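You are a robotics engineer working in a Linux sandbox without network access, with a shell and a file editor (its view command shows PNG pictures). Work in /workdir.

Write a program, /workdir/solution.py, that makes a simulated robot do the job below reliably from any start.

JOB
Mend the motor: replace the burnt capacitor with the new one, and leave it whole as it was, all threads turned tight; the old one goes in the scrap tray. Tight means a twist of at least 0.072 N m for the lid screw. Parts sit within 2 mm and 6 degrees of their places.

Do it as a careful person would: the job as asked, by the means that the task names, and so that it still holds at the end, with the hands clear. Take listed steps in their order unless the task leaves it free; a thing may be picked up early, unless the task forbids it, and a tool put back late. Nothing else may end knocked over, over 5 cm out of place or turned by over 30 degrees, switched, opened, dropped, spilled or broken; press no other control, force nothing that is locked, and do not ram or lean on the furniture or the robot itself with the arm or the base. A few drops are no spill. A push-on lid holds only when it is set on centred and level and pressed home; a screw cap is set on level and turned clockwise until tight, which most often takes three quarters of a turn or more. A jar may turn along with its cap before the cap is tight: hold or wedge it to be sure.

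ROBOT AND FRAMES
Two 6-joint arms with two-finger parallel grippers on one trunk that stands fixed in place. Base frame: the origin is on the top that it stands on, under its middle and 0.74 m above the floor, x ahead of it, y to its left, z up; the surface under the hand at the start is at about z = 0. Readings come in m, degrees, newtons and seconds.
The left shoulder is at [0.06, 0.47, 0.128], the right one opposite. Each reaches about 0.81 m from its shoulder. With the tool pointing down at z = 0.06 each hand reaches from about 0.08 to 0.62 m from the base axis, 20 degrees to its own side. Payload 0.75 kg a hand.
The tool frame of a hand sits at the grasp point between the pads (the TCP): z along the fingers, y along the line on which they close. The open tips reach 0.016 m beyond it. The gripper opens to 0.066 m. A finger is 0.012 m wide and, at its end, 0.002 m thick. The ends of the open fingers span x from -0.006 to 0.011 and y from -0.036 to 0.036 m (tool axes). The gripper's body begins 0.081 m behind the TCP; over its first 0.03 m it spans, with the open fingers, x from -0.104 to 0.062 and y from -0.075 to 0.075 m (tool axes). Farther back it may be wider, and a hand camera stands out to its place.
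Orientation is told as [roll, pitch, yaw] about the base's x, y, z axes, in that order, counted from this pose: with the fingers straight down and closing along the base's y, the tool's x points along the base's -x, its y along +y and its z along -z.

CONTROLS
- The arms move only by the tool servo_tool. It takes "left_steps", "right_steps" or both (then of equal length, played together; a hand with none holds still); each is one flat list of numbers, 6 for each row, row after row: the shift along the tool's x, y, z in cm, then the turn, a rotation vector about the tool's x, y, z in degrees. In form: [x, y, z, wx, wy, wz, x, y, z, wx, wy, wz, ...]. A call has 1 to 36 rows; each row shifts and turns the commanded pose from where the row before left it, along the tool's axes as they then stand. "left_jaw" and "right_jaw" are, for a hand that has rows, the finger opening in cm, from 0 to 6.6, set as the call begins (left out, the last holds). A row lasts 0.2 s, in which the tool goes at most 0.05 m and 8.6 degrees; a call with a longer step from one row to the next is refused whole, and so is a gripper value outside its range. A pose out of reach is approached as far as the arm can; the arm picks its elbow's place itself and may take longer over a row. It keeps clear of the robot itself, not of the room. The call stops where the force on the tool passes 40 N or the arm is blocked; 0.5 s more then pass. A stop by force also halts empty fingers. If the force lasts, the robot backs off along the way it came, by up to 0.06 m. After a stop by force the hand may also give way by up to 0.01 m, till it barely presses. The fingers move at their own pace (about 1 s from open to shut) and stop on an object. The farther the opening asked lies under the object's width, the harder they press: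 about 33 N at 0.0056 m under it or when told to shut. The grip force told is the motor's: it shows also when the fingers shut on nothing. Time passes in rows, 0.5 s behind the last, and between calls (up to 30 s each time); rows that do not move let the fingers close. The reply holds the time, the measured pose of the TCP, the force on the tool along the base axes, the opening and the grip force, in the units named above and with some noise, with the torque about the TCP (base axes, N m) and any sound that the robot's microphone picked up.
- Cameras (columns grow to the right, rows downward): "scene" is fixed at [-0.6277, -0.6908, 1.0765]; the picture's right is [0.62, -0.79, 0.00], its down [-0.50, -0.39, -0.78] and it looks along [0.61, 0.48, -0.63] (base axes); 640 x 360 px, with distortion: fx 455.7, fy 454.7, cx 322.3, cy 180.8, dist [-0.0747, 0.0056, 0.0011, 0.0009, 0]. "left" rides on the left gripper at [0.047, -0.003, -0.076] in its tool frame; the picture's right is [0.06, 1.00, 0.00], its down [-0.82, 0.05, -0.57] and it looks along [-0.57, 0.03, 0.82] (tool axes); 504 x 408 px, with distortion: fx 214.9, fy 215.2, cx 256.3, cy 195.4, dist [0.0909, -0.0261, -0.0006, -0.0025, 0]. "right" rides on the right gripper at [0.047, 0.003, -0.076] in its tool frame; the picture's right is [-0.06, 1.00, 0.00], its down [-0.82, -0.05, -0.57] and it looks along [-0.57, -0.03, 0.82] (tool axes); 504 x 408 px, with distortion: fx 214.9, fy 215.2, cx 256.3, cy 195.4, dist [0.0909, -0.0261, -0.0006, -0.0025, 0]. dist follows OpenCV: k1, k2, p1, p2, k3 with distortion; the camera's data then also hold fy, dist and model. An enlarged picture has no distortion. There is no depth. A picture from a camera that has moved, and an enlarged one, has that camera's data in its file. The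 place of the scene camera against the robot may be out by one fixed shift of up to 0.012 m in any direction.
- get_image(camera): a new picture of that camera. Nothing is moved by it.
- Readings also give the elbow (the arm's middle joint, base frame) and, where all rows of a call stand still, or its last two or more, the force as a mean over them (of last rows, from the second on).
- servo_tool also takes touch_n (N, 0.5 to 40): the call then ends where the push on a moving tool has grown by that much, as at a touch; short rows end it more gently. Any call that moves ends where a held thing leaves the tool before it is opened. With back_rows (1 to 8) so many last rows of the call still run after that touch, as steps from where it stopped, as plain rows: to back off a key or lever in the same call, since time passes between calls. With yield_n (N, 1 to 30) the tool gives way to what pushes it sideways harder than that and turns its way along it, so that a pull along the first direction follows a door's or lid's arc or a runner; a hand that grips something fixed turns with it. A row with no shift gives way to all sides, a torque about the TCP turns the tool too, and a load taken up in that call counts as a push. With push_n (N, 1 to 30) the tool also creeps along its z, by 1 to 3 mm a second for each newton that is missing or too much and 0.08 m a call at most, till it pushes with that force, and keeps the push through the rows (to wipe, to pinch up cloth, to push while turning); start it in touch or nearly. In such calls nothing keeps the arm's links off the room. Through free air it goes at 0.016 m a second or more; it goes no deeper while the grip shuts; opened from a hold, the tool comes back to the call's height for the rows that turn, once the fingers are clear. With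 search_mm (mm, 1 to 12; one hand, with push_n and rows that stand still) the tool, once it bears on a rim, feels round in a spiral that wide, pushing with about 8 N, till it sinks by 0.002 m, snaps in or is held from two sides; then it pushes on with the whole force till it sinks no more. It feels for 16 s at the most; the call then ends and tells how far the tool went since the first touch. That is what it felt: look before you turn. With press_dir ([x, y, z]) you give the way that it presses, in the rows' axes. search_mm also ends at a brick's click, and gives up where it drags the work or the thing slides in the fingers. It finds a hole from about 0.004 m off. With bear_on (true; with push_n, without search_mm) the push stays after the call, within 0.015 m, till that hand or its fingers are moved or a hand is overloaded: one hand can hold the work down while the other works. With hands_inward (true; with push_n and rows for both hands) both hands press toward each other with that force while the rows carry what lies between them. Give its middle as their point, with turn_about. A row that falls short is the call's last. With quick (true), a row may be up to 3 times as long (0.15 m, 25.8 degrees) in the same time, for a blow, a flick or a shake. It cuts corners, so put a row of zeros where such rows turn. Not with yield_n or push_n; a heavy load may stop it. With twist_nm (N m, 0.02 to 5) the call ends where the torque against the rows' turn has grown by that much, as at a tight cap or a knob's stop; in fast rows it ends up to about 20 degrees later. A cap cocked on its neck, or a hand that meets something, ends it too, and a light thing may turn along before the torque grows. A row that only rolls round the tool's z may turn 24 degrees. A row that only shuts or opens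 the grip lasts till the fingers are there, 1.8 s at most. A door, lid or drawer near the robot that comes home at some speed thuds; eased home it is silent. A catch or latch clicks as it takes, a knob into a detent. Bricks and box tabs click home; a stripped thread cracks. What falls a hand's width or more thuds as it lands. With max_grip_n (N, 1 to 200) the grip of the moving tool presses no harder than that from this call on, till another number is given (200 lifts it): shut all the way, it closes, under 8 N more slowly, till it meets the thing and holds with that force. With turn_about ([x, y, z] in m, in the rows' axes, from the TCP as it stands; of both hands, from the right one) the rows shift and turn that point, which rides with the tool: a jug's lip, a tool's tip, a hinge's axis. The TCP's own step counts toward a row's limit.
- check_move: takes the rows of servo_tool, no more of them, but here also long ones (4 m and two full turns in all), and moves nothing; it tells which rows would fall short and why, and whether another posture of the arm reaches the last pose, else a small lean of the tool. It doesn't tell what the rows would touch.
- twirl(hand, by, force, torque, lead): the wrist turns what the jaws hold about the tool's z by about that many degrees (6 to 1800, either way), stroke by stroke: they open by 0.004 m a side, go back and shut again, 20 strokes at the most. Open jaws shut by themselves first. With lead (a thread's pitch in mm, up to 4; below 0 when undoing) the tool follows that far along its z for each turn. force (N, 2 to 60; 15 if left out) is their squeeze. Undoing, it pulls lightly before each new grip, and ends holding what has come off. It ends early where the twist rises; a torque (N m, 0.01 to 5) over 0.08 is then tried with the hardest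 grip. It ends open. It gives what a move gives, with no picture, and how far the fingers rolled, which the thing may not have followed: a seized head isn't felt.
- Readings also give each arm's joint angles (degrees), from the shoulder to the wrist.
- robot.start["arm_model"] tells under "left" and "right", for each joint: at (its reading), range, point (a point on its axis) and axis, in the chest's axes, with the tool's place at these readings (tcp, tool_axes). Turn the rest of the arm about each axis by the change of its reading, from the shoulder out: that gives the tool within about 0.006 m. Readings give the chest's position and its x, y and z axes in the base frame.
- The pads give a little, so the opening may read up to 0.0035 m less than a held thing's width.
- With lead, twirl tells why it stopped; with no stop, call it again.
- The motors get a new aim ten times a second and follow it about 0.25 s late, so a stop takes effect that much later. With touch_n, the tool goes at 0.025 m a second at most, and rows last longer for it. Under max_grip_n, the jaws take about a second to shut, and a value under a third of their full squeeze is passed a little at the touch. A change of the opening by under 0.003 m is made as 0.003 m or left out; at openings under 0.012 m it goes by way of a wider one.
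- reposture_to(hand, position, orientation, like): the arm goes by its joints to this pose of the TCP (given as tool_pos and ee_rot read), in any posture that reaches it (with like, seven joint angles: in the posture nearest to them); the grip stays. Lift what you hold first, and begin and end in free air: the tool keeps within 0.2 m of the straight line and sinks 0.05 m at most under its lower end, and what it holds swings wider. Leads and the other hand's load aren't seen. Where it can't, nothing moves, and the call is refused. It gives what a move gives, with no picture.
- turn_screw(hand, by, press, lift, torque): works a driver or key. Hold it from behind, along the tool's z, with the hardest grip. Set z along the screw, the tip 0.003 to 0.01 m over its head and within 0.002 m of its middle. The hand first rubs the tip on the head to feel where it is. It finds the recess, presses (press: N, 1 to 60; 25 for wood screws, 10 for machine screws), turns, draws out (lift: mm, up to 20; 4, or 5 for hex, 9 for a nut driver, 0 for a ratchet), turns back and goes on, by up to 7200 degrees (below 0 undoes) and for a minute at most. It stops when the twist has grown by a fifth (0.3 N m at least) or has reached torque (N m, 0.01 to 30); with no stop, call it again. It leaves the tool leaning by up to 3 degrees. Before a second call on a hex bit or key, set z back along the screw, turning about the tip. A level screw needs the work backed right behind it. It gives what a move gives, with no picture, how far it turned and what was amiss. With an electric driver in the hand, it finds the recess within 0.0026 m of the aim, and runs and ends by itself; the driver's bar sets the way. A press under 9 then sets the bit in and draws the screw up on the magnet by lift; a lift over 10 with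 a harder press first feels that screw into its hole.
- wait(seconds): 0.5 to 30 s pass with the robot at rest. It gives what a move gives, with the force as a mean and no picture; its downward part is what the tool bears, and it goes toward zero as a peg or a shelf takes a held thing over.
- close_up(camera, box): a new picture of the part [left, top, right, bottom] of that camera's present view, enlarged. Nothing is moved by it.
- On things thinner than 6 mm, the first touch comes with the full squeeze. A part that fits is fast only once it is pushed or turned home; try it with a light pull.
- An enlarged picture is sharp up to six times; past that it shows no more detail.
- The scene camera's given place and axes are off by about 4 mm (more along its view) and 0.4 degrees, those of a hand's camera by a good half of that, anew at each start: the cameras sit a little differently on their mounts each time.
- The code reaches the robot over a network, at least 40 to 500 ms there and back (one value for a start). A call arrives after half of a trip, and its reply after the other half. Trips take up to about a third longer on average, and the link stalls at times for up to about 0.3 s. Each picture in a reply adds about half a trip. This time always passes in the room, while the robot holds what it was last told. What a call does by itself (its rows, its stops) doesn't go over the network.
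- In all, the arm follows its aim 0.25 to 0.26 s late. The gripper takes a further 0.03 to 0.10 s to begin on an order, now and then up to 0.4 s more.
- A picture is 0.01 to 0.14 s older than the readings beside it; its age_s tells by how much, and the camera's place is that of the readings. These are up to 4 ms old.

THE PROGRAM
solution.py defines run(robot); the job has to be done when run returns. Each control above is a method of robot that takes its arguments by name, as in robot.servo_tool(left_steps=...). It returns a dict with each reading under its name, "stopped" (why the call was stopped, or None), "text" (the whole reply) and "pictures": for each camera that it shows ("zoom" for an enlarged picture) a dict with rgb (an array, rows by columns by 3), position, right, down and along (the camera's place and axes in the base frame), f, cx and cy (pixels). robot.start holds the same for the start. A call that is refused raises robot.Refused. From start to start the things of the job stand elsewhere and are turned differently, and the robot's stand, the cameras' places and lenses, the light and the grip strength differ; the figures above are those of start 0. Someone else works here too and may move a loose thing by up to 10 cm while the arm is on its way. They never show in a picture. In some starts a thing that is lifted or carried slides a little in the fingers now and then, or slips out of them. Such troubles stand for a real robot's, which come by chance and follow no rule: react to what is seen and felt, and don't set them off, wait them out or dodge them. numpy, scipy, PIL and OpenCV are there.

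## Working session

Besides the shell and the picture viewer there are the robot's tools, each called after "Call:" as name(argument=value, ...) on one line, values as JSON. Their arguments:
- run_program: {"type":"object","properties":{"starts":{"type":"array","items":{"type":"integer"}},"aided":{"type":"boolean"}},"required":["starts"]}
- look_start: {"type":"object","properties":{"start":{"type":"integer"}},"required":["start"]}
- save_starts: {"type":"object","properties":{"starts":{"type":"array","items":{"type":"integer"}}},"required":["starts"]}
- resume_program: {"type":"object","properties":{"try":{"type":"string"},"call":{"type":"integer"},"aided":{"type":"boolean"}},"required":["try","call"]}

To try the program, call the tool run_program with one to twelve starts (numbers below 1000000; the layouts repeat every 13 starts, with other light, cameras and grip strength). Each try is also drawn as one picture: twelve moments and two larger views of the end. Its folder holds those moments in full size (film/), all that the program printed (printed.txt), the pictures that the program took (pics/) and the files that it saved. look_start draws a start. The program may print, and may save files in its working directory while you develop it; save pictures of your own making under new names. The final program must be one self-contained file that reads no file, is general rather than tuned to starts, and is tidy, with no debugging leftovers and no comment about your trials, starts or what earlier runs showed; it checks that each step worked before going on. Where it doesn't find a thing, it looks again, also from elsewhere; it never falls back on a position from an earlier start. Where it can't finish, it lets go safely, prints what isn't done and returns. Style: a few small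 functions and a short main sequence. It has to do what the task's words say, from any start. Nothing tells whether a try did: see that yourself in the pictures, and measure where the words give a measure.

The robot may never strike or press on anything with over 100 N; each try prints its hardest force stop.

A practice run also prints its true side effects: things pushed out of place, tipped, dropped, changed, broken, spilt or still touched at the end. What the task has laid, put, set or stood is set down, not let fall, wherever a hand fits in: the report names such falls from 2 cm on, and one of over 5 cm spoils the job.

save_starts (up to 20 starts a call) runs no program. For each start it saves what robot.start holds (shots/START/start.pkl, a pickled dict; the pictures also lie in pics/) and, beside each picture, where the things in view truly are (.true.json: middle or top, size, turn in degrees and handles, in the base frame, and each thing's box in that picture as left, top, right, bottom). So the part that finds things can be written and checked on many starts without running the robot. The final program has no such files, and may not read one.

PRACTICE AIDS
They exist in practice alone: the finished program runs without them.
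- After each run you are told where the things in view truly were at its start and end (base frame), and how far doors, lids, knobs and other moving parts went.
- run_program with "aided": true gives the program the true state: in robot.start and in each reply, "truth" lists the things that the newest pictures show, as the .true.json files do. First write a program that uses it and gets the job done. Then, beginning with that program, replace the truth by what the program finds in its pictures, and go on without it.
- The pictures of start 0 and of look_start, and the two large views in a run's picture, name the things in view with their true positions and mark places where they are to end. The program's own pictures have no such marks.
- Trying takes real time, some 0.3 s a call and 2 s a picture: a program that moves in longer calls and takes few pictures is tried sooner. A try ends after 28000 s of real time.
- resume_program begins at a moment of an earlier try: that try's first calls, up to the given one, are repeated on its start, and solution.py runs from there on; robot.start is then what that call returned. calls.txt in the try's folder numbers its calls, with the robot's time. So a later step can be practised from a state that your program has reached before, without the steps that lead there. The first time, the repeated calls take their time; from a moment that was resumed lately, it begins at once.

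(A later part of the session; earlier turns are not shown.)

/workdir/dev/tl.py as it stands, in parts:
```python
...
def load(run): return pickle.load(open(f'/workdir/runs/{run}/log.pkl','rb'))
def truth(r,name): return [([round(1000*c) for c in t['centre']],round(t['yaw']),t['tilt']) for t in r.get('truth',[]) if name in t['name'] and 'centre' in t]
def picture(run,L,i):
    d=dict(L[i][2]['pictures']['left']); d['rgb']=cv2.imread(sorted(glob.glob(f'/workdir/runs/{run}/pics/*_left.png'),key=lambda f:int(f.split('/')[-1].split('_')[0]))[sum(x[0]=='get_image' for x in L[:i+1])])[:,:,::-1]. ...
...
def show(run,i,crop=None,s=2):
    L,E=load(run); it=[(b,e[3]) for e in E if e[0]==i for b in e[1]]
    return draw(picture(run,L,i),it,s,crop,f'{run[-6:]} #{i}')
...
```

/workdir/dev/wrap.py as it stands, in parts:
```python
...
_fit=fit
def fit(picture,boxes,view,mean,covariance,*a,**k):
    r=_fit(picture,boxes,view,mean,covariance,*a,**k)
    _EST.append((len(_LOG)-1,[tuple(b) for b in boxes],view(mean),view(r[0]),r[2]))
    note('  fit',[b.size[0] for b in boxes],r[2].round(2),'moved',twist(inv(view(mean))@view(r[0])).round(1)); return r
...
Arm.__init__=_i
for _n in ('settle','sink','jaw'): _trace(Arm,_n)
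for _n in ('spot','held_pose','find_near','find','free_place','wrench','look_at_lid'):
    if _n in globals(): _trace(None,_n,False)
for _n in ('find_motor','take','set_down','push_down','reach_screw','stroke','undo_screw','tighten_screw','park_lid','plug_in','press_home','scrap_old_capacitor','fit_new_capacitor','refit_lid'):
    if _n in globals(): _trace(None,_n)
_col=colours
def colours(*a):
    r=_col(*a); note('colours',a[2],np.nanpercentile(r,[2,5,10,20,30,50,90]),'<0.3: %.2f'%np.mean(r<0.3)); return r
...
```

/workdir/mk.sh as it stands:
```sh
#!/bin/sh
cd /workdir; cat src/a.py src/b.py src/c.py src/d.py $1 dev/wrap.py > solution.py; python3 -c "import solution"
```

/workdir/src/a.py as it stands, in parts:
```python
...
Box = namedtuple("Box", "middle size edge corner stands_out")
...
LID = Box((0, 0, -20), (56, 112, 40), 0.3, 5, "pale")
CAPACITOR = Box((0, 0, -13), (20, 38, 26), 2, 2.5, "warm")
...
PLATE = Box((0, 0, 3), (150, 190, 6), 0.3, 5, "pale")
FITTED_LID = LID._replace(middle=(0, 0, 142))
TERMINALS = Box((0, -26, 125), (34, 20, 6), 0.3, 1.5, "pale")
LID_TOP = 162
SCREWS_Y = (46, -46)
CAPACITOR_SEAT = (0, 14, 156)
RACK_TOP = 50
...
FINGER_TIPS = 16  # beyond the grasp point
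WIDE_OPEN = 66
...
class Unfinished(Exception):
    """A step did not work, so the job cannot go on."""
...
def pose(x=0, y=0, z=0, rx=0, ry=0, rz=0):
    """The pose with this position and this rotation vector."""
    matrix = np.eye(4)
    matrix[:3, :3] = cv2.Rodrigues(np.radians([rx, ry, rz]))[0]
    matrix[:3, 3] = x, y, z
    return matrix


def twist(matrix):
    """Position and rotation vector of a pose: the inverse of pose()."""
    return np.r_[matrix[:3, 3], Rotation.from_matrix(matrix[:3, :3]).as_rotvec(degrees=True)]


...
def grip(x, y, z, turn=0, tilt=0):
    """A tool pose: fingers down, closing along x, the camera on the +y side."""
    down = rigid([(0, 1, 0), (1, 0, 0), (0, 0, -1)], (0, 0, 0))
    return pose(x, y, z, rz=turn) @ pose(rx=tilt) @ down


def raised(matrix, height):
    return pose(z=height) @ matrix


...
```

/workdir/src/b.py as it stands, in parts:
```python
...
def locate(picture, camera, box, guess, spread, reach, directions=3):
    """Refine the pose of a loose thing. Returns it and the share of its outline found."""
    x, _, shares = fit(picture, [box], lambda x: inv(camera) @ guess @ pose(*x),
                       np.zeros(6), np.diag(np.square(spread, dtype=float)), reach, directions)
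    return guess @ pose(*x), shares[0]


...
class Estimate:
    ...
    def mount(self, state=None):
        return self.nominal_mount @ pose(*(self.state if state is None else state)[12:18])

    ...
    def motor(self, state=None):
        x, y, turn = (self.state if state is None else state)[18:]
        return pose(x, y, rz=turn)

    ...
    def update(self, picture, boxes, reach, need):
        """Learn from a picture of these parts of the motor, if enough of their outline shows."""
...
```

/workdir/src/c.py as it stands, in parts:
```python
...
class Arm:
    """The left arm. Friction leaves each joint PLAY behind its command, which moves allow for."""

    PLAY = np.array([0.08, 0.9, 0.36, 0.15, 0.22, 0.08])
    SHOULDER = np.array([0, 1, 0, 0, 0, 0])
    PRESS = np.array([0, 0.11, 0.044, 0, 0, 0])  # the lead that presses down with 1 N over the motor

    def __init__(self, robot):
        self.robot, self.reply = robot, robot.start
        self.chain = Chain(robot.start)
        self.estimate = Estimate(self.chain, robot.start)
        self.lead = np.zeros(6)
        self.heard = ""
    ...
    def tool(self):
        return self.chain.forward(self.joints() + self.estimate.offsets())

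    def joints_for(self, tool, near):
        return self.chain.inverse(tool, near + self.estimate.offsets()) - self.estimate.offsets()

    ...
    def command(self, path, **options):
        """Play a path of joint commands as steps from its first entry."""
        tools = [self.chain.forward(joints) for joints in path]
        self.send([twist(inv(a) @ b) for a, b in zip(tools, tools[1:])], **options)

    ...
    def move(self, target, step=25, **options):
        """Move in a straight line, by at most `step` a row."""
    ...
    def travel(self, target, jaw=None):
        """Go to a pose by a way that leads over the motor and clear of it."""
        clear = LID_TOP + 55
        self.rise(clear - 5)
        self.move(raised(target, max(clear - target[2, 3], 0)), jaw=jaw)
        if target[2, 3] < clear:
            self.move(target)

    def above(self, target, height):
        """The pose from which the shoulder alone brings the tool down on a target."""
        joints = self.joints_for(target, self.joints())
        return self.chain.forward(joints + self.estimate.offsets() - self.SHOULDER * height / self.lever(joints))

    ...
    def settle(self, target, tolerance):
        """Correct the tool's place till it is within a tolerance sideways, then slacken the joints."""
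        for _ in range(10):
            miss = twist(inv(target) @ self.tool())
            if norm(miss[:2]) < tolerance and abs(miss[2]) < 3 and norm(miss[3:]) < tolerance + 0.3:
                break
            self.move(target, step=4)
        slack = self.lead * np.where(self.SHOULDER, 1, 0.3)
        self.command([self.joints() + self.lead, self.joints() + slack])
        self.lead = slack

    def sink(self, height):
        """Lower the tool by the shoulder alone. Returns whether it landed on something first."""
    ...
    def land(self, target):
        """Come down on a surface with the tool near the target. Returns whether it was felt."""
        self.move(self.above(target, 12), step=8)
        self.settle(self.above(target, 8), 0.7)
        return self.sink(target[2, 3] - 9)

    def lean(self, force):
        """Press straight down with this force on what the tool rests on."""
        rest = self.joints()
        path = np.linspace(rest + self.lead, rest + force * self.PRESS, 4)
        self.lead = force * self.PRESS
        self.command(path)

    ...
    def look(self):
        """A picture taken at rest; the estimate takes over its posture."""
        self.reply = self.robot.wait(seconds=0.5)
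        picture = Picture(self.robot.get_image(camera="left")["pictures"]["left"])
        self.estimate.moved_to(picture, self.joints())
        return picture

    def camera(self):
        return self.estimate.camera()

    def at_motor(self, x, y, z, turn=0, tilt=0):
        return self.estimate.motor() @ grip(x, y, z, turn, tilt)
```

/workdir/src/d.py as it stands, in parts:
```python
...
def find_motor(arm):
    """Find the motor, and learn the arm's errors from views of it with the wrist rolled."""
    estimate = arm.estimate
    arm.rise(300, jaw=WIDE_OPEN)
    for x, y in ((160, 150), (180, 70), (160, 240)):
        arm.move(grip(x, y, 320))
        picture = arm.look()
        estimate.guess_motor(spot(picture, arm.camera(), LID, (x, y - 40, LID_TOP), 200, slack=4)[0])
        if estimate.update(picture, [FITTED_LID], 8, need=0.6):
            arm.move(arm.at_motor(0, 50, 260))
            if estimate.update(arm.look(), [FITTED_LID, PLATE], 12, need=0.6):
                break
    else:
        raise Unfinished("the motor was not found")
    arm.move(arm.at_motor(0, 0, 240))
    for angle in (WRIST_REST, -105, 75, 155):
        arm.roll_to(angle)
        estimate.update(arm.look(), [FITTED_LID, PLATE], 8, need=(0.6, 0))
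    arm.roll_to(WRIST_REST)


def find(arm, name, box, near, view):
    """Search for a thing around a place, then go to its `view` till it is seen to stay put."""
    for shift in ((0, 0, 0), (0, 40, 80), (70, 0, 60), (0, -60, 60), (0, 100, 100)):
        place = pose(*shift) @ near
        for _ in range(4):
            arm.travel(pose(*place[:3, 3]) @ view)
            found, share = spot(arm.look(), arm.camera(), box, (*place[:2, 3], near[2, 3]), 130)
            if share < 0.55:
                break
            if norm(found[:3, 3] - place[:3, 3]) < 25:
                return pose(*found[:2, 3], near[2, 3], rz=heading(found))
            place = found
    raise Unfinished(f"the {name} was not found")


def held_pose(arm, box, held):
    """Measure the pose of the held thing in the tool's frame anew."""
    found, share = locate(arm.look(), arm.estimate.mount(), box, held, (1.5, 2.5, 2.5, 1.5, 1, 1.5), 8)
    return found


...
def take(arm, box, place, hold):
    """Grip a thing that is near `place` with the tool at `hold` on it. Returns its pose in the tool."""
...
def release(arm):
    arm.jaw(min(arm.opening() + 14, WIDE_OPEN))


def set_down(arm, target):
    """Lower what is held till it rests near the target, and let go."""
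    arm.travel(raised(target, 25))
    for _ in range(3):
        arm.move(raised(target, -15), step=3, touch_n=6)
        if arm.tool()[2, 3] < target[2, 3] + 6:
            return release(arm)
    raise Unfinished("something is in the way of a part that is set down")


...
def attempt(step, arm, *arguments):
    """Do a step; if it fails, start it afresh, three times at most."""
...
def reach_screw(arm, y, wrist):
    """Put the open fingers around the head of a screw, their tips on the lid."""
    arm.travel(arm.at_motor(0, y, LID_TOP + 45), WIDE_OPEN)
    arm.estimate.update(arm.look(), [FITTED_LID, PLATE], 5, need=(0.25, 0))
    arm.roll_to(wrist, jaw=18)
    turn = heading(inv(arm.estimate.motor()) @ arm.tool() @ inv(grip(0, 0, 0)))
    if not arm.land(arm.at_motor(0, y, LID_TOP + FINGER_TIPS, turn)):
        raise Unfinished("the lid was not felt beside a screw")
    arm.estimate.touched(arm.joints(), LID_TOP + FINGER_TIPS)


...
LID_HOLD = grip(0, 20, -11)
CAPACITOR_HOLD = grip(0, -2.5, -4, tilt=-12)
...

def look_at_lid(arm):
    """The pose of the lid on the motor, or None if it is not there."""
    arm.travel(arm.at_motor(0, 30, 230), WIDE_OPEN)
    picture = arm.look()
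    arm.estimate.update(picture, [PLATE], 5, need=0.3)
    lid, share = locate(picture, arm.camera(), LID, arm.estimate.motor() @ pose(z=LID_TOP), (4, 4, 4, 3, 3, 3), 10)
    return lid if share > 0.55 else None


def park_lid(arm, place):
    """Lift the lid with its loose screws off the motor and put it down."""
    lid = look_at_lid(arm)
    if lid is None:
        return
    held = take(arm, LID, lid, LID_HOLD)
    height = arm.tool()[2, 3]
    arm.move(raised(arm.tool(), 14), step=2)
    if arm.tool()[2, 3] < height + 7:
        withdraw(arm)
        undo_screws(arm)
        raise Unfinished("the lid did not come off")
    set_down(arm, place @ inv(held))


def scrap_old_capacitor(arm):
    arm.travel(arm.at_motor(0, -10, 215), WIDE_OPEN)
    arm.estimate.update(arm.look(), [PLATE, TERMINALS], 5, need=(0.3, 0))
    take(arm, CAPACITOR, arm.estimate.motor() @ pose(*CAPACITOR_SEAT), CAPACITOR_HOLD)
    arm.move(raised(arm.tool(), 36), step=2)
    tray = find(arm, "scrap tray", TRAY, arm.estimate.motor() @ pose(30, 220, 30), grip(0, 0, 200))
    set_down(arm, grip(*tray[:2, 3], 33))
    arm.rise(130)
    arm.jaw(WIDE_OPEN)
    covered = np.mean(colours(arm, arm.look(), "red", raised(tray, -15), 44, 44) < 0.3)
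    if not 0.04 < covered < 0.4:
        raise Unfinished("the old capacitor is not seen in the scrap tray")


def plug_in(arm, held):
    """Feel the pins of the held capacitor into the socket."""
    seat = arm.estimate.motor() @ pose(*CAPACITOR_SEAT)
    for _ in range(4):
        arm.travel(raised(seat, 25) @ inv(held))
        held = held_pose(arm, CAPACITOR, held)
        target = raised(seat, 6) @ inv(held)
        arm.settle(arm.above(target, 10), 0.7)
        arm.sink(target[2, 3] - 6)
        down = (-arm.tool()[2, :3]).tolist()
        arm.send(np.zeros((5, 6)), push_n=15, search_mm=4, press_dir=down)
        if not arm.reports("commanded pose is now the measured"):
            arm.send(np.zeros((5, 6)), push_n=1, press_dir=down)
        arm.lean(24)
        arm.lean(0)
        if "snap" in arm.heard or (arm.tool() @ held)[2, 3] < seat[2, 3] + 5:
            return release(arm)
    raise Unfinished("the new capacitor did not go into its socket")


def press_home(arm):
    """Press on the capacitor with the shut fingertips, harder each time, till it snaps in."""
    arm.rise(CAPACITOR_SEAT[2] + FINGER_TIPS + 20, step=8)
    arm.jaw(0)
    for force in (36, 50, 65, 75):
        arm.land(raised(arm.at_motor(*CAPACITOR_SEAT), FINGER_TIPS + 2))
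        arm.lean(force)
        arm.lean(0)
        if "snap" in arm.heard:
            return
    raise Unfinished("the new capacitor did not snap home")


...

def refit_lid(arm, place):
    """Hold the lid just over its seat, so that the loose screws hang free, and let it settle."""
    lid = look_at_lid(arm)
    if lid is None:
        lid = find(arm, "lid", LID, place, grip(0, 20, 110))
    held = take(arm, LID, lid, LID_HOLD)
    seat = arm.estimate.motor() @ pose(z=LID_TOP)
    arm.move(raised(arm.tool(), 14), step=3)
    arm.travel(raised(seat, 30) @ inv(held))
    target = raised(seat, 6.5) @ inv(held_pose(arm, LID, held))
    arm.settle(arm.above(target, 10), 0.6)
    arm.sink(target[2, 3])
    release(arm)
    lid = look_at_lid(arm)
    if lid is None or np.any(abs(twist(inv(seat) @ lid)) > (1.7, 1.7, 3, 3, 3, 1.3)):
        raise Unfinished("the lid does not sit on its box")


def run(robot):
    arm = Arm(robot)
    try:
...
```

```bash
cd /workdir && grep -n "left the tool" runs/0[34]*/notes.txt | cut -c1-250; python3 - <<'EOF'
exec(open('/workdir/dev/tl.py').read())
for run in ('042_start302','038_start212'):
    L,E=load(run)
    for i,(n,k,r) in enumerate(L):
        if 'left the tool' in r['text']:
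            for j in range(i-2,i+2):
                r=L[j][2]; print(run,j,r['t'],np.array(r['left_tool_pos'])*1000,r['left_gripper_width'],r['left_grasp_force'],truth(r,'box lid'),len(L[j][1].get('left_steps',[]))//6)
EOF
```

```text
runs/034_start200/notes.txt:332:#373    TEXT stops so far: 1, the hardest at 41 N | stopped in row 18 (left hand): the held thing left the tool; the commanded pose is now the measured one
runs/034_start201/notes.txt:115:#301    TEXT stopped in row 1 (left hand): the held thing left the tool; the commanded pose is now the measured one
runs/034_start201/notes.txt:136:#393    TEXT stopped in row 1 (left hand): the held thing left the tool; the commanded pose is now the measured one
runs/035_start208/notes.txt:40:#112    TEXT stopped in row 1 (left hand): the held thing left the tool; the commanded pose is now the measured one
runs/036_start215/notes.txt:27:#66    TEXT stopped in row 8 (left hand): the held thing left the tool; the commanded pose is now the measured one
runs/036_start215/notes.txt:199:#428    TEXT stopped in row 4 (left hand): the held thing left the tool; the commanded pose is now the measured one
runs/036_start216/notes.txt:191:#379    TEXT stopped in row 3 (left hand): the held thing left the tool; the commanded pose is now the measured one
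runs/036_start217/notes.txt:215:#411    TEXT stopped in row 3 (left hand): the held thing left the tool; the commanded pose is now the measured one
runs/038_start212/notes.txt:50:#108    TEXT stopped in row 2 (left hand): the held thing left the tool; the commanded pose is now the measured one
runs/038_start212/notes.txt:58:#135    TEXT stopped in row 18 (left hand): the held thing left the tool; the commanded pose is now the measured one
runs/038_start212/notes.txt:76:#187    TEXT stopped in row 11 (left hand): the held thing left the tool; the commanded pose is now the measured one
runs/039_start215/notes.txt:24:#88    TEXT stopped in row 1 (left hand): the held thing left the tool; the commanded pose is now the measured one
runs/040_start212/notes.txt:52:#133    TEXT stopped in row 2 (left hand): the held thing left the tool; the commanded pose is now the measured one
runs/040_start212/notes.txt:61:#167    TEXT stopped in row 11 (left hand): the held thing left the tool; the commanded pose is now the measured one
runs/040_start212/notes.txt:78:#226    TEXT stopped in row 7 (left hand): the held thing left the tool; the commanded pose is now the measured one
runs/040_start212/notes.txt:95:#292    TEXT stopped in row 13 (left hand): the held thing left the tool; the commanded pose is now the measured one
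runs/040_start215/notes.txt:62:#169    TEXT stopped in row 13 (left hand): the held thing left the tool; the commanded pose is now the measured one
runs/042_start302/notes.txt:53:#98    TEXT stopped in row 2 (left hand): the held thing left the tool; the commanded pose is now the measured one
runs/042_start303/notes.txt:35:#74    TEXT stopped in row 8 (left hand): the held thing left the tool; the commanded pose is now the measured one
042_start302 96 173.1 [133.2 116.9 155.7] 0.0549 33.3 [([140, 100, 142], -90, 0)] 1
042_start302 97 175.3 [133.8 117.3 169.3] 0.0549 33.4 [([141, 100, 156], -90, 0)] 8
042_start302 98 176.5 [133.3 118.1 218.1] 0.0203 0.0 [([140, 100, 142], -90, 0)] 2
042_start302 99 177.7 [133.  118.1 218.2] 0.0344 0.2 [([140, 100, 142], -90, 0)] 1
038_start212 106 219.5 [131.1  74.3 154.6] 0.0549 33.6 [([140, 50, 142], -90, 0)] 1
038_start212 107 222.6 [131.2  75.  169.7] 0.0549 33.0 [([140, 50, 144], -89, 0)] 8
038_start212 108 224.1 [131.   75.4 216. ] 0.0273 0.0 [([140, 50, 142], -90, 0)] 2
038_start212 109 225.7 [131.   75.5 216.8] 0.0414 0.0 [([140, 50, 142], -90, 0)] 1
038_start212 133 266.3 [130.1  98.9 182.7] 0.0078 33.1 [([140, 51, 142], -90, 0)] 18
038_start212 134 270.6 [128.9  99.5 182.8] 0.0169 0.0 [([140, 50, 142], -90, 0)] 16
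038_start212 135 275.9 [122.5  94.7 184.2] 0.0 26.7 [([140, 51, 142], -90, 0)] 18
038_start212 136 277.1 [118.5  94.4 184.6] 0.0137 0.0 [([140, 51, 142], -90, 0)] 1
038_start212 185 381.1 [134.1   7.6 183. ] 0.0181 0.0 [([140, 49, 142], -91, 0)] 1
038_start212 186 382.8 [134.3   6.7 183.1] 0.0181 0.0 [([140, 49, 142], -91, 0)] 4
038_start212 187 386.6 [140.6  10.2 183.4] 0.0 24.6 [([140, 50, 142], -90, 0)] 18
038_start212 188 387.9 [147.6  11.  183.1] 0.0133 0.0 [([140, 50, 142], -90, 0)] 1
```

```bash
cd /workdir && cat > dev/abs.py <<'EOF'
exec(open('/workdir/dev/tl.py').read())
import re
for d in sorted(glob.glob('runs/042_*')):
    L,E=load(d[5:]); o=[]
    for e in E:
        bs=[Box(*b) for b in e[1]]
        if bs[0]!=PLATE: continue
        p=picture(d[5:],L,e[0]); cam=inv(e[3])
        l,s=locate(p,cam,LID,pose(z=LID_TOP),(4,4,4,3,3,3),8)
        c,s2=locate(p,cam,CAPACITOR,pose(*CAPACITOR_SEAT),(3,3,4,4,4,4),8)
        t,s3=locate(p,cam,TERMINALS,pose(),(1,1,1,.1,.1,.1),4,0)
        o.append('L%d'%(100*s)+(' C%d%s T%d'%(100*s2,(c[:3,3]-CAPACITOR_SEAT).round(1),100*s3) if s<0.75 else '(c%d)'%(100*s2)))
    print(d[-3:],' | '.join(o).replace('  ',' '))
EOF
python3 dev/abs.py
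```

```text
300 L93(c0) | L57 C100[-0.2 -0.1 -0.9] T79 | L48 C96[ 0.3 0.1 -1.1] T67 | L91(c0)
301 L92(c0) | L57 C100[-0.3 -0.5 -0.9] T73 | L50 C100[-0.6 1.2 1. ] T67 | L92(c0) | L91(c0) | L88(c0)
302 L93(c0) | L92(c0) | L56 C100[-0.2 0.1 -0.3] T86 | L42 C96[-0.  0.4 0.6] T67 | L91(c0)
303 L92(c0) | L57 C100[-0.1 0.  0.1] T76 | L47 C96[0.3 0.3 0.6] T67 | L92(c0)
304 L92(c0) | L55 C95[-0.2 0.  0.7] T76
305 L89(c0) | L57 C98[-0.2 0. -0.6] T73 | L47 C100[-0.3 0.4 0.1] T70 | L87(c0)
306 L91(c0) | L56 C100[-0.6 0.1 0.2] T80 | L50 C100[-0.6 1.4 1.2] T70 | L92(c0)
307 L88(c0) | L58 C94[-0.1 -0.2 -0.7] T72 | L51 C90[-0.1 0.7 0.4] T70 | L90(c0) | L90(c0) | L89(c0)
308 L93(c0) | L57 C94[ 0.1 -0.4 -0.7] T67 | L53 C98[-0.2 0.6 1. ] T65 | L87(c0)
309 L93(c0) | L56 C87[-0.2 0.5 -0.3] T70 | L56 C98[-0.2 -0.1 -0.1] T86 | L53 C95[0.7 0.1 2. ] T70 | L92(c0)
310 L93(c0) | L55 C100[-0.2 -0.3 -1. ] T82 | L45 C96[0.1 0.3 0.8] T70 | L91(c0)
311 L91(c0) | L54 C98[-0.4 0.1 -0.7] T76 | L55 C100[-0.8 1.3 1.6] T55 | L91(c0)
```

```bash
cd /workdir && python3 - <<'EOF'
exec(open('/workdir/dev/tl.py').read())
run='042_start306'; L,E=load(run)
ims=[show(run,i,s=1) for i in (135,139,169,175,180,198)]
cv2.imwrite('v.png',np.vstack([np.hstack(ims[:3]),np.hstack(ims[3:])]))
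EOF
```

```text
(no output)
```

View /workdir/v.png

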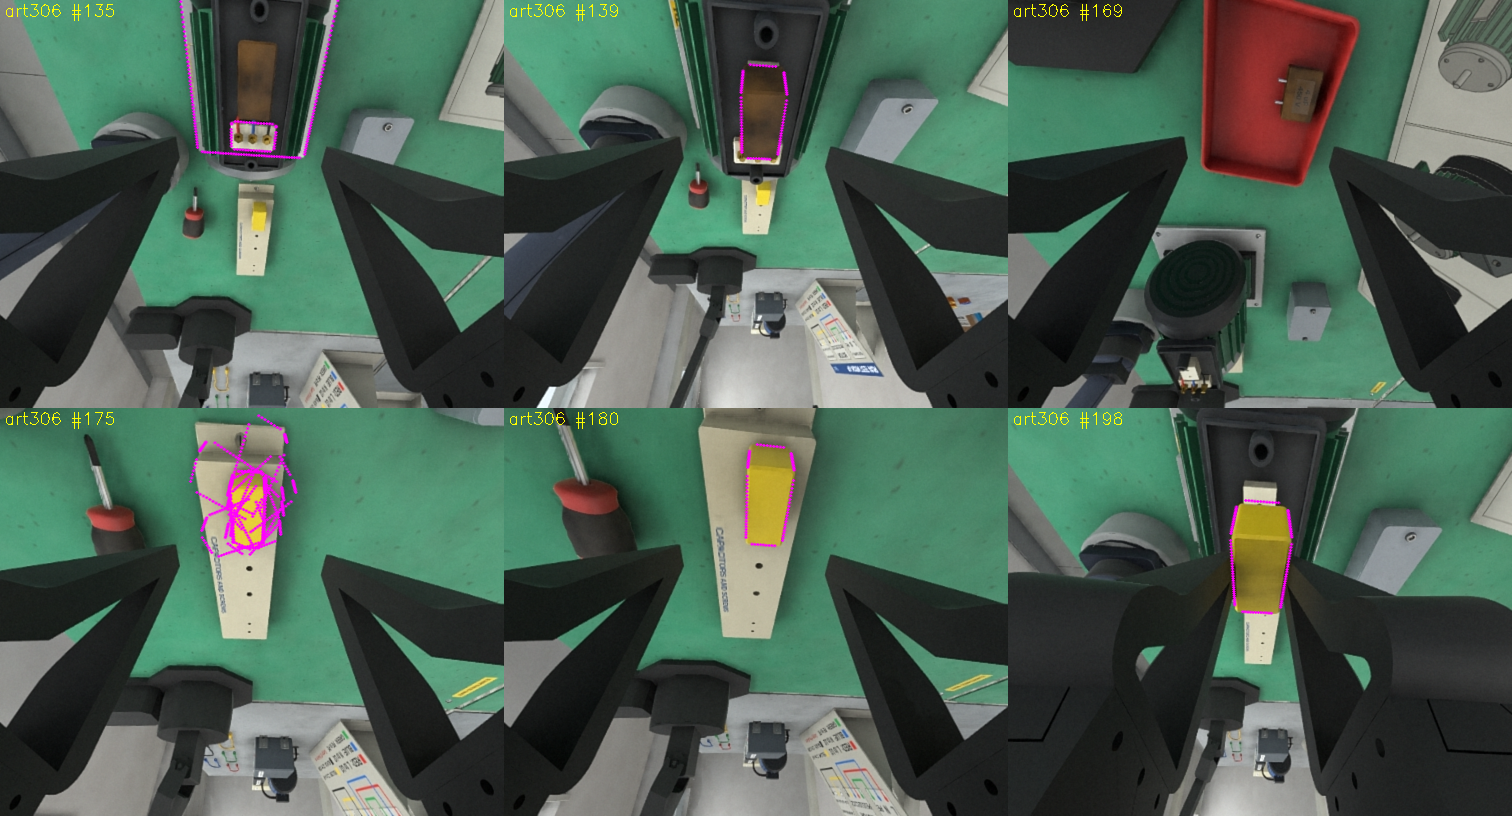

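```bash
cd /workdir && python3 - <<'EOF'
def sub(path,*pairs):
    s=open(path).read()
    for a,b in pairs:
        if isinstance(a,tuple):
            i=s.index(a[0]); j=s.index(a[1],i); s=s[:i]+b+s[j:]
        else:
            assert s.count(a)==1,(a,s.count(a)); s=s.replace(a,b)
    open(path,'w').write(s)
sub('src/a.py',('TERMINALS = Box((0, -26, 125), (34, 20, 6), 0.3, 1.5, "pale")\n',''))
sub('src/c.py',
('''    SHOULDER = np''','''    LEAST_STEP = np.array([0.04, 0.25, 0.08, 0.1, 0.1, 0.4])
    SHOULDER = np'''),
(('        for _ in range(10):\n            miss','        slack = '),'''        for gain in np.linspace(1, 0.5, 10):
            miss = twist(inv(target) @ self.tool())
            if norm(miss[:2]) < tolerance and abs(miss[2]) < 3 and norm(miss[3:5]) < tolerance + 0.3:
                break
            joints = self.joints()
            start, change = joints + self.lead, self.joints_for(target, joints) - joints
            due = abs(change) > self.LEAST_STEP
            self.lead = np.where(due, np.sign(change) * self.PLAY, self.lead)
            self.command(np.linspace(start, joints + gain * due * change + self.lead, 4))
'''),
(('        self.move(self.above(target, 12), step=8)','    def lean'),'''        for _ in range(4):
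            self.move(self.above(target, 12), step=8)
            self.settle(self.above(target, 8), 0.7)
            if not self.sink(target[2, 3] - 9):
                return False
            if norm(self.tool()[:2, 3] - target[:2, 3]) < 1.6:
                break
        return True

'''))
sub('src/d.py',
("estimate.update(arm.look(), [FITTED_LID, PLATE], 8, need=(0.6, 0))","estimate.update(arm.look(), [FITTED_LID, PLATE], 8, need=(0.7, 0))"),
(('def held_pose','def colours'),'''def on_motor(arm, box, seat):
    """The pose of a part at or near its seat on the motor, or None if it is not there."""
    arm.travel(arm.at_motor(0, 30, 230), WIDE_OPEN)
    picture = arm.look()
    arm.estimate.update(picture, [PLATE], 5, need=0.3)
    found, share = locate(picture, arm.camera(), box, arm.estimate.motor() @ pose(*seat), (4, 4, 4, 4, 4, 4), 8)
    return found if share > 0.72 else None


def held_pose(arm, box, held):
    """Measure the pose of the held thing in the tool's frame anew: it may have slid or swivelled."""
    x, _, shares = fit(arm.look(), [box], lambda x: inv(arm.estimate.mount()) @ pose(*x) @ held,
                       np.zeros(6), np.diag(np.square([3, 1.2, 4, 1, 7, 1])), 6)
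    if shares[0] < 0.55:
        raise Unfinished("a part is not seen in the fingers")
    return pose(*x) @ held


'''),
("""    arm.travel(raised(target, 25))
    for _ in range(3):
        arm.move(raised(target, -15), step=3, touch_n=6)
        if arm.tool()[2, 3] < target[2, 3] + 6:""","""    arm.travel(raised(target, 25))
    for _ in range(3):
        arm.move(raised(target, -15), step=3, touch_n=6)
        if arm.tool()[2, 3] < target[2, 3] + 8:"""),
("""    arm.estimate.update(arm.look(), [FITTED_LID, PLATE], 5, need=(0.25, 0))
""","""    if not arm.estimate.update(arm.look(), [FITTED_LID, PLATE], 5, need=(0.3, 0.2)):
        find_motor(arm)
        raise Unfinished("the motor was not seen where it was thought to be")
"""),
(('def look_at_lid','def park_lid'),''),
("""    lid = look_at_lid(arm)
    if lid is None:
        return
""","""    lid = on_motor(arm, LID, LID_SEAT)
    if lid is None:
        return
"""),
("""    set_down(arm, place @ inv(held))
""","""    arm.travel(raised(place, 40) @ inv(held))
    set_down(arm, place @ inv(held_pose(arm, LID, held)))
"""),
(('def scrap_old_capacitor','    tray = find'),'''def pull_old_capacitor(arm):
    old = on_motor(arm, CAPACITOR, CAPACITOR_SEAT)
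    if old is None:
        raise Unfinished("the old capacitor is not seen in the terminal box")
    take(arm, CAPACITOR, old, CAPACITOR_HOLD)
    arm.move(raised(arm.tool(), 36), step=2)


def scrap_old_capacitor(arm):
    attempt(pull_old_capacitor, arm)
'''),
("search_mm=4","search_mm=3"),
("""        arm.lean(24)
        arm.lean(0)
        if "snap" in arm.heard or (arm.tool() @ held)[2, 3] < seat[2, 3] + 5:
            return release(arm)
""","""        if norm((inv(seat) @ arm.tool() @ held)[:2, 3]) < 3.5:
            arm.lean(24)
            arm.lean(0)
            if "snap" in arm.heard or (arm.tool() @ held)[2, 3] < seat[2, 3] + 5:
                return release(arm)
"""),
("""        arm.land(raised(arm.at_motor(*CAPACITOR_SEAT), FINGER_TIPS + 2))
""","""        if not arm.land(raised(arm.at_motor(*CAPACITOR_SEAT), FINGER_TIPS + 4)):
            break
"""),
(('def refit_lid','def run'),'''def refit_lid(arm, place):
    """Bring the lid back, with its screws in it, and lower it over the lip of its box."""
    lid = on_motor(arm, LID, LID_SEAT)
    if lid is None:
        lid = find(arm, "lid", LID, place, grip(0, 20, 110))
    held = take(arm, LID, lid, LID_HOLD)
    seat = arm.estimate.motor() @ pose(*LID_SEAT)
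    arm.move(raised(arm.tool(), 14), step=3)
    arm.travel(raised(seat, 35) @ inv(held))
    target = seat @ inv(held_pose(arm, LID, held))
    arm.move(arm.above(target, 20), step=8)
    arm.settle(arm.above(target, 15), 0.6)
    arm.sink(target[2, 3] - 6)
    release(arm)
    lid = on_motor(arm, LID, LID_SEAT)
    if lid is None or np.any(abs(twist(inv(seat) @ lid)) > (1.7, 1.7, 2.5, 3, 3, 1.3)):
        raise Unfinished("the lid does not sit on its box")


'''))
sub('src/a.py',("CAPACITOR_SEAT =","LID_SEAT = (0, 0, LID_TOP)\nCAPACITOR_SEAT ="))
s=open('dev/wrap.py').read().replace("'look_at_lid')","'on_motor')").replace("'press_home',","'press_home','pull_old_capacitor',").replace("for _n in ('settle','sink','jaw')","for _n in ('settle','sink','jaw','lean')")
s=s.replace("""def fit(picture,boxes,view,mean,covariance,*a,**k):
    r=_fit(picture,boxes,view,mean,covariance,*a,**k)""","""def fit(picture,boxes,view,mean,covariance,*a,**k):
    r=_fit(picture,boxes,view,mean,covariance,*a,**k)
    if len(a)>1 and a[1]==0: return r""")
open('dev/wrap.py','w').write(s)
open('dev/ed.py','w').write('''def sub(path,*pairs):
    s=open(path).read()
    for a,b in pairs:
        if isinstance(a,tuple):
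            i=s.index(a[0]); j=s.index(a[1],i); s=s[:i]+b+s[j:]
        else:
            assert s.count(a)==1,(a,s.count(a)); s=s.replace(a,b)
    open(path,'w').write(s)
''')
EOF
./mk.sh; grep -n "look_at_lid\|TERMINALS" src/*.py
```

```text
(no output)
```

Call:
run_program(starts=[400,401,402,403,404,405,406,407,408,409,410,411], aided=true)

```text
start 400: the program ran to its end; ended at 691 s after 468 calls; force stops 0; side effects: none; picture: runs/046_start400/film.png
truly, at the start (base frame, m): terminal box lid middle [0.14, 0.05, 0.142], turned -90.0 degrees; new capacitor middle [0.156, -0.133, 0.034], turned -90.0 degrees; scrap top [0.141, 0.243, 0.004], turned -90.0 degrees; leaflet middle [0.355, 0.374, 0.133], turned -87.0 degrees; scrap tray middle [0.141, 0.243, 0.015], turned -90.0 degrees; returned motor middle [0.14, 0.042, 0.072], turned -90.0 degrees
truly, at the end (base frame, m): terminal box lid middle [0.14, 0.051, 0.142], turned -90.0 degrees; lid screw middle [0.14, 0.004, 0.149], turned -42.0 degrees; burnt capacitor middle [0.114, 0.252, 0.014], turned -88.0 degrees; scrap top [0.141, 0.243, 0.004], turned -90.0 degrees; returned motor middle [0.14, 0.042, 0.072], turned -90.0 degrees; stubby screwdriver middle [0.025, -0.15, 0.017], turned 100.0 degrees; scrap tray middle [0.141, 0.243, 0.015], turned -90.0 degrees
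take_new_capacitor: the fingers did not get hold of a part; trying again
A lid screw bears 0.098 N m.
A lid screw bears 0.084 N m.

start 401: the program ran to its end; ended at 736 s after 428 calls; force stops 0; side effects: none; picture: runs/046_start401/film.png
truly, at the start (base frame, m): terminal box lid middle [0.14, 0.1, 0.142], turned -90.0 degrees; new capacitor middle [0.156, -0.083, 0.034], turned -90.0 degrees; scrap top [0.252, 0.365, 0.004], turned -83.0 degrees; leaflet middle [0.471, 0.328, 0.133], turned -88.0 degrees; scrap tray middle [0.252, 0.365, 0.015], turned -83.0 degrees; returned motor middle [0.14, 0.092, 0.072], turned -90.0 degrees
truly, at the end (base frame, m): terminal box lid middle [0.14, 0.1, 0.142], turned -90.0 degrees; lid screw middle [0.129, 0.057, 0.164], turned -178.0 degrees; burnt capacitor middle [0.276, 0.376, 0.014], turned -91.0 degrees; scrap top [0.252, 0.365, 0.004], turned -83.0 degrees; returned motor middle [0.14, 0.092, 0.072], turned -90.0 degrees; stubby screwdriver middle [0.043, -0.111, 0.017], turned 110.0 degrees; scrap tray middle [0.252, 0.365, 0.015], turned -83.0 degrees
refit_lid: the lid does not sit on its box; trying again
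A lid screw bears 0.076 N m.
tighten_screw: the fingers missed a screw; trying again
tighten_screw: the fingers missed a screw; trying again
Not done: the fingers missed a screw

start 402: the program ran to its end; ended at 634 s after 435 calls; force stops 0; side effects: none; picture: runs/046_start402/film.png
truly, at the start (base frame, m): terminal box lid middle [0.14, 0.1, 0.142], turned -90.0 degrees; new capacitor middle [0.156, -0.083, 0.034], turned -90.0 degrees; scrap top [0.069, 0.292, 0.004], turned -97.0 degrees; leaflet middle [0.363, 0.442, 0.133], turned -91.0 degrees; scrap tray middle [0.069, 0.292, 0.015], turned -97.0 degrees
truly, at the end (base frame, m): terminal box lid middle [0.14, 0.1, 0.142], turned -90.0 degrees; lid screw middle [0.14, 0.054, 0.149], turned -47.0 degrees; burnt capacitor middle [0.044, 0.301, 0.014], turned -92.0 degrees; scrap top [0.068, 0.292, 0.004], turned -97.0 degrees; returned motor middle [0.14, 0.092, 0.072], turned -90.0 degrees; stubby screwdriver middle [0.033, -0.117, 0.017], turned 49.0 degrees; scrap tray middle [0.068, 0.292, 0.015], turned -97.0 degrees
A lid screw bears 0.077 N m.
A lid screw bears 0.076 N m.

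start 403: the program ran to its end; ended at 689 s after 453 calls; force stops 0; side effects: none; picture: runs/046_start403/film.png
truly, at the start (base frame, m): terminal box lid middle [0.14, 0.05, 0.142], turned -90.0 degrees; new capacitor middle [0.156, -0.133, 0.034], turned -90.0 degrees; scrap top [0.147, 0.255, 0.004], turned -58.0 degrees; leaflet middle [0.39, 0.266, 0.133], turned -102.0 degrees; scrap tray middle [0.147, 0.255, 0.015], turned -58.0 degrees; returned motor middle [0.14, 0.042, 0.072], turned -90.0 degrees
truly, at the end (base frame, m): terminal box lid middle [0.14, 0.05, 0.142], turned -90.0 degrees; lid screw middle [0.14, 0.004, 0.149], turned -69.0 degrees; burnt capacitor middle [0.147, 0.265, 0.021], turned -90.0 degrees; scrap top [0.147, 0.255, 0.004], turned -58.0 degrees; returned motor middle [0.14, 0.042, 0.072], turned -90.0 degrees; stubby screwdriver middle [0.062, -0.128, 0.017], turned 71.0 degrees; scrap tray middle [0.147, 0.255, 0.015], turned -58.0 degrees; leaflet middle [0.39, 0.266, 0.133], turned -102.0 degrees
A lid screw bears 0.084 N m.
A lid screw bears 0.079 N m.

start 404: the program ran to its end; ended at 679 s after 431 calls; force stops 0; side effects: none; picture: runs/046_start404/film.png
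truly, at the start (base frame, m): terminal box lid middle [0.14, 0.1, 0.142], turned -90.0 degrees; new capacitor middle [0.156, -0.083, 0.034], turned -90.0 degrees; scrap top [0.2, 0.377, 0.004], turned -113.0 degrees; leaflet middle [0.405, 0.369, 0.133], turned -90.0 degrees; scrap tray middle [0.2, 0.377, 0.015], turned -113.0 degrees; returned motor middle [0.14, 0.092, 0.072], turned -90.0 degrees
truly, at the end (base frame, m): terminal box lid middle [0.14, 0.1, 0.142], turned -90.0 degrees; lid screw middle [0.14, 0.054, 0.149], turned -112.0 degrees; burnt capacitor middle [0.178, 0.381, 0.014], turned -110.0 degrees; scrap top [0.2, 0.377, 0.004], turned -113.0 degrees; returned motor middle [0.14, 0.092, 0.072], turned -90.0 degrees; stubby screwdriver middle [0.064, -0.149, 0.017], turned 89.0 degrees; scrap tray middle [0.2, 0.377, 0.015], turned -113.0 degrees
A lid screw bears 0.091 N m.
A lid screw bears 0.081 N m.

start 405: the program ran to its end; ended at 680 s after 431 calls; force stops 0; side effects: none; picture: runs/046_start405/film.png
truly, at the start (base frame, m): terminal box lid middle [0.14, 0.1, 0.142], turned -90.0 degrees; new capacitor middle [0.156, -0.083, 0.034], turned -90.0 degrees; leaflet middle [0.378, 0.391, 0.133], turned -103.0 degrees; scrap tray middle [0.09, 0.293, 0.015], turned -81.0 degrees
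truly, at the end (base frame, m): terminal box lid middle [0.14, 0.1, 0.142], turned -90.0 degrees; lid screw middle [0.14, 0.054, 0.149], turned -58.0 degrees; burnt capacitor middle [0.109, 0.303, 0.014], turned -85.0 degrees; scrap top [0.09, 0.293, 0.004], turned -81.0 degrees; returned motor middle [0.14, 0.092, 0.072], turned -90.0 degrees; stubby screwdriver middle [0.011, -0.123, 0.017], turned 67.0 degrees; scrap tray middle [0.09, 0.293, 0.015], turned -81.0 degrees
A lid screw bears 0.081 N m.
A lid screw bears 0.090 N m.

start 406: the program ran to its end; ended at 914 s after 608 calls; force stops 0; side effects: none; picture: runs/046_start406/film.png
truly, at the start (base frame, m): terminal box lid middle [0.14, 0.1, 0.142], turned -90.0 degrees; new capacitor middle [0.156, -0.083, 0.034], turned -90.0 degrees; scrap top [0.273, 0.29, 0.004], turned -59.0 degrees; leaflet middle [0.469, 0.287, 0.133], turned -89.0 degrees; scrap tray middle [0.273, 0.29, 0.015], turned -59.0 degrees; returned motor middle [0.14, 0.092, 0.072], turned -90.0 degrees
truly, at the end (base frame, m): terminal box lid middle [0.14, 0.1, 0.142], turned -90.0 degrees; lid screw middle [0.14, 0.054, 0.149], turned -25.0 degrees; burnt capacitor middle [0.246, 0.301, 0.014], turned -90.0 degrees; returned motor middle [0.14, 0.092, 0.072], turned -90.0 degrees; stubby screwdriver middle [-0.044, -0.109, 0.017], turned 71.0 degrees; scrap tray middle [0.273, 0.29, 0.015], turned -59.0 degrees; leaflet middle [0.469, 0.287, 0.133], turned -89.0 degrees
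A lid screw bears 0.087 N m.
tighten_screw: a lid screw is not tight; trying again
tighten_screw: a lid screw is not tight; trying again
A lid screw bears 0.082 N m.

start 407: the program ran to its end; ended at 922 s after 524 calls; force stops 0; side effects: none; picture: runs/046_start407/film.png
truly, at the start (base frame, m): terminal box lid middle [0.14, 0.05, 0.142], turned -90.0 degrees; new capacitor middle [0.156, -0.133, 0.034], turned -90.0 degrees; scrap top [0.12, 0.258, 0.004], turned -49.0 degrees; leaflet middle [0.429, 0.317, 0.133], turned -76.0 degrees; scrap tray middle [0.12, 0.258, 0.015], turned -49.0 degrees; returned motor middle [0.14, 0.042, 0.072], turned -90.0 degrees
truly, at the end (base frame, m): terminal box lid middle [0.14, 0.051, 0.142], turned -90.0 degrees; lid screw middle [0.14, 0.004, 0.149], turned -54.0 degrees; burnt capacitor middle [0.096, 0.266, 0.014], turned -92.0 degrees; scrap top [0.12, 0.258, 0.004], turned -49.0 degrees; returned motor middle [0.14, 0.042, 0.072], turned -90.0 degrees; stubby screwdriver middle [0.058, -0.123, 0.017], turned 85.0 degrees; scrap tray middle [0.12, 0.258, 0.015], turned -49.0 degrees
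tighten_screw: a lid screw is not tight; trying again
A lid screw bears 0.093 N m.
A lid screw bears 0.089 N m.

start 408: the program ran to its end; ended at 656 s after 450 calls; force stops 0; side effects: none; picture: runs/046_start408/film.png
truly, at the start (base frame, m): terminal box lid middle [0.14, 0.1, 0.142], turned -90.0 degrees; new capacitor middle [0.156, -0.083, 0.034], turned -90.0 degrees; scrap top [0.037, 0.287, 0.004], turned -117.0 degrees; leaflet middle [0.334, 0.425, 0.133], turned -88.0 degrees; returned motor middle [0.14, 0.092, 0.072], turned -90.0 degrees; scrap tray middle [0.037, 0.287, 0.015], turned -117.0 degrees
truly, at the end (base frame, m): terminal box lid middle [0.14, 0.1, 0.142], turned -90.0 degrees; lid screw middle [0.14, 0.054, 0.149], turned -23.0 degrees; burnt capacitor middle [0.025, 0.291, 0.014], turned -124.0 degrees; scrap top [0.037, 0.287, 0.004], turned -117.0 degrees; returned motor middle [0.14, 0.092, 0.072], turned -90.0 degrees; stubby screwdriver middle [-0.041, -0.114, 0.017], turned 88.0 degrees; scrap tray middle [0.037, 0.287, 0.015], turned -117.0 degrees
A lid screw bears 0.098 N m.
A lid screw bears 0.074 N m.

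start 409: the program ran to its end; ended at 630 s after 420 calls; force stops 0; side effects: none; picture: runs/046_start409/film.png
truly, at the start (base frame, m): terminal box lid middle [0.14, 0.1, 0.142], turned -90.0 degrees; new capacitor middle [0.156, -0.083, 0.034], turned -90.0 degrees; scrap top [0.194, 0.303, 0.004], turned -80.0 degrees; leaflet middle [0.417, 0.333, 0.133], turned -94.0 degrees; scrap tray middle [0.194, 0.303, 0.015], turned -80.0 degrees; returned motor middle [0.14, 0.092, 0.072], turned -90.0 degrees
truly, at the end (base frame, m): terminal box lid middle [0.14, 0.101, 0.142], turned -90.0 degrees; lid screw middle [0.14, 0.054, 0.149], turned -14.0 degrees; burnt capacitor middle [0.194, 0.312, 0.021], turned -90.0 degrees; scrap top [0.194, 0.303, 0.004], turned -80.0 degrees; returned motor middle [0.14, 0.092, 0.072], turned -90.0 degrees; stubby screwdriver middle [0.031, -0.157, 0.017], turned 110.0 degrees; scrap tray middle [0.194, 0.303, 0.015], turned -80.0 degrees; leaflet middle [0.417, 0.333, 0.133], turned -94.0 degrees
A lid screw bears 0.074 N m.
A lid screw bears 0.087 N m.

start 410: the program ran to its end; ended at 766 s after 481 calls; force stops 0; side effects: none; picture: runs/046_start410/film.png
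truly, at the start (base frame, m): terminal box lid middle [0.14, 0.1, 0.142], turned -90.0 degrees; new capacitor middle [0.156, -0.083, 0.034], turned -90.0 degrees; scrap top [0.209, 0.351, 0.004], turned -100.0 degrees; leaflet middle [0.436, 0.286, 0.133], turned -82.0 degrees; scrap tray middle [0.209, 0.351, 0.015], turned -100.0 degrees; returned motor middle [0.14, 0.092, 0.072], turned -90.0 degrees
truly, at the end (base frame, m): terminal box lid middle [0.14, 0.101, 0.142], turned -90.0 degrees; lid screw middle [0.14, 0.054, 0.149], turned -96.0 degrees; burnt capacitor middle [0.186, 0.361, 0.014], turned -93.0 degrees; scrap top [0.209, 0.351, 0.004], turned -100.0 degrees; returned motor middle [0.14, 0.092, 0.072], turned -90.0 degrees; stubby screwdriver middle [0.05, -0.101, 0.017], turned 84.0 degrees; scrap tray middle [0.209, 0.351, 0.015], turned -100.0 degrees; leaflet middle [0.436, 0.286, 0.133], turned -82.0 degrees
refit_lid: the lid does not sit on its box; trying again
A lid screw bears 0.097 N m.
A lid screw bears 0.087 N m.

start 411: the program ran to its end; ended at 713 s after 422 calls; force stops 0; side effects: none; picture: runs/046_start411/film.png
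truly, at the start (base frame, m): terminal box lid middle [0.14, 0.1, 0.142], turned -90.0 degrees; new capacitor middle [0.156, -0.083, 0.034], turned -90.0 degrees; scrap top [0.176, 0.309, 0.004], turned -87.0 degrees; leaflet middle [0.364, 0.444, 0.133], turned -94.0 degrees; scrap tray middle [0.176, 0.309, 0.015], turned -87.0 degrees; returned motor middle [0.14, 0.092, 0.072], turned -90.0 degrees
truly, at the end (base frame, m): terminal box lid middle [0.14, 0.101, 0.142], turned -90.0 degrees; lid screw middle [0.14, 0.054, 0.149], turned -48.0 degrees; burnt capacitor middle [0.148, 0.319, 0.014], turned -88.0 degrees; scrap top [0.176, 0.309, 0.004], turned -87.0 degrees; returned motor middle [0.14, 0.092, 0.072], turned -90.0 degrees; stubby screwdriver middle [-0.021, -0.127, 0.017], turned 93.0 degrees; scrap tray middle [0.176, 0.309, 0.015], turned -87.0 degrees
A lid screw bears 0.093 N m.
A lid screw bears 0.091 N m.
```

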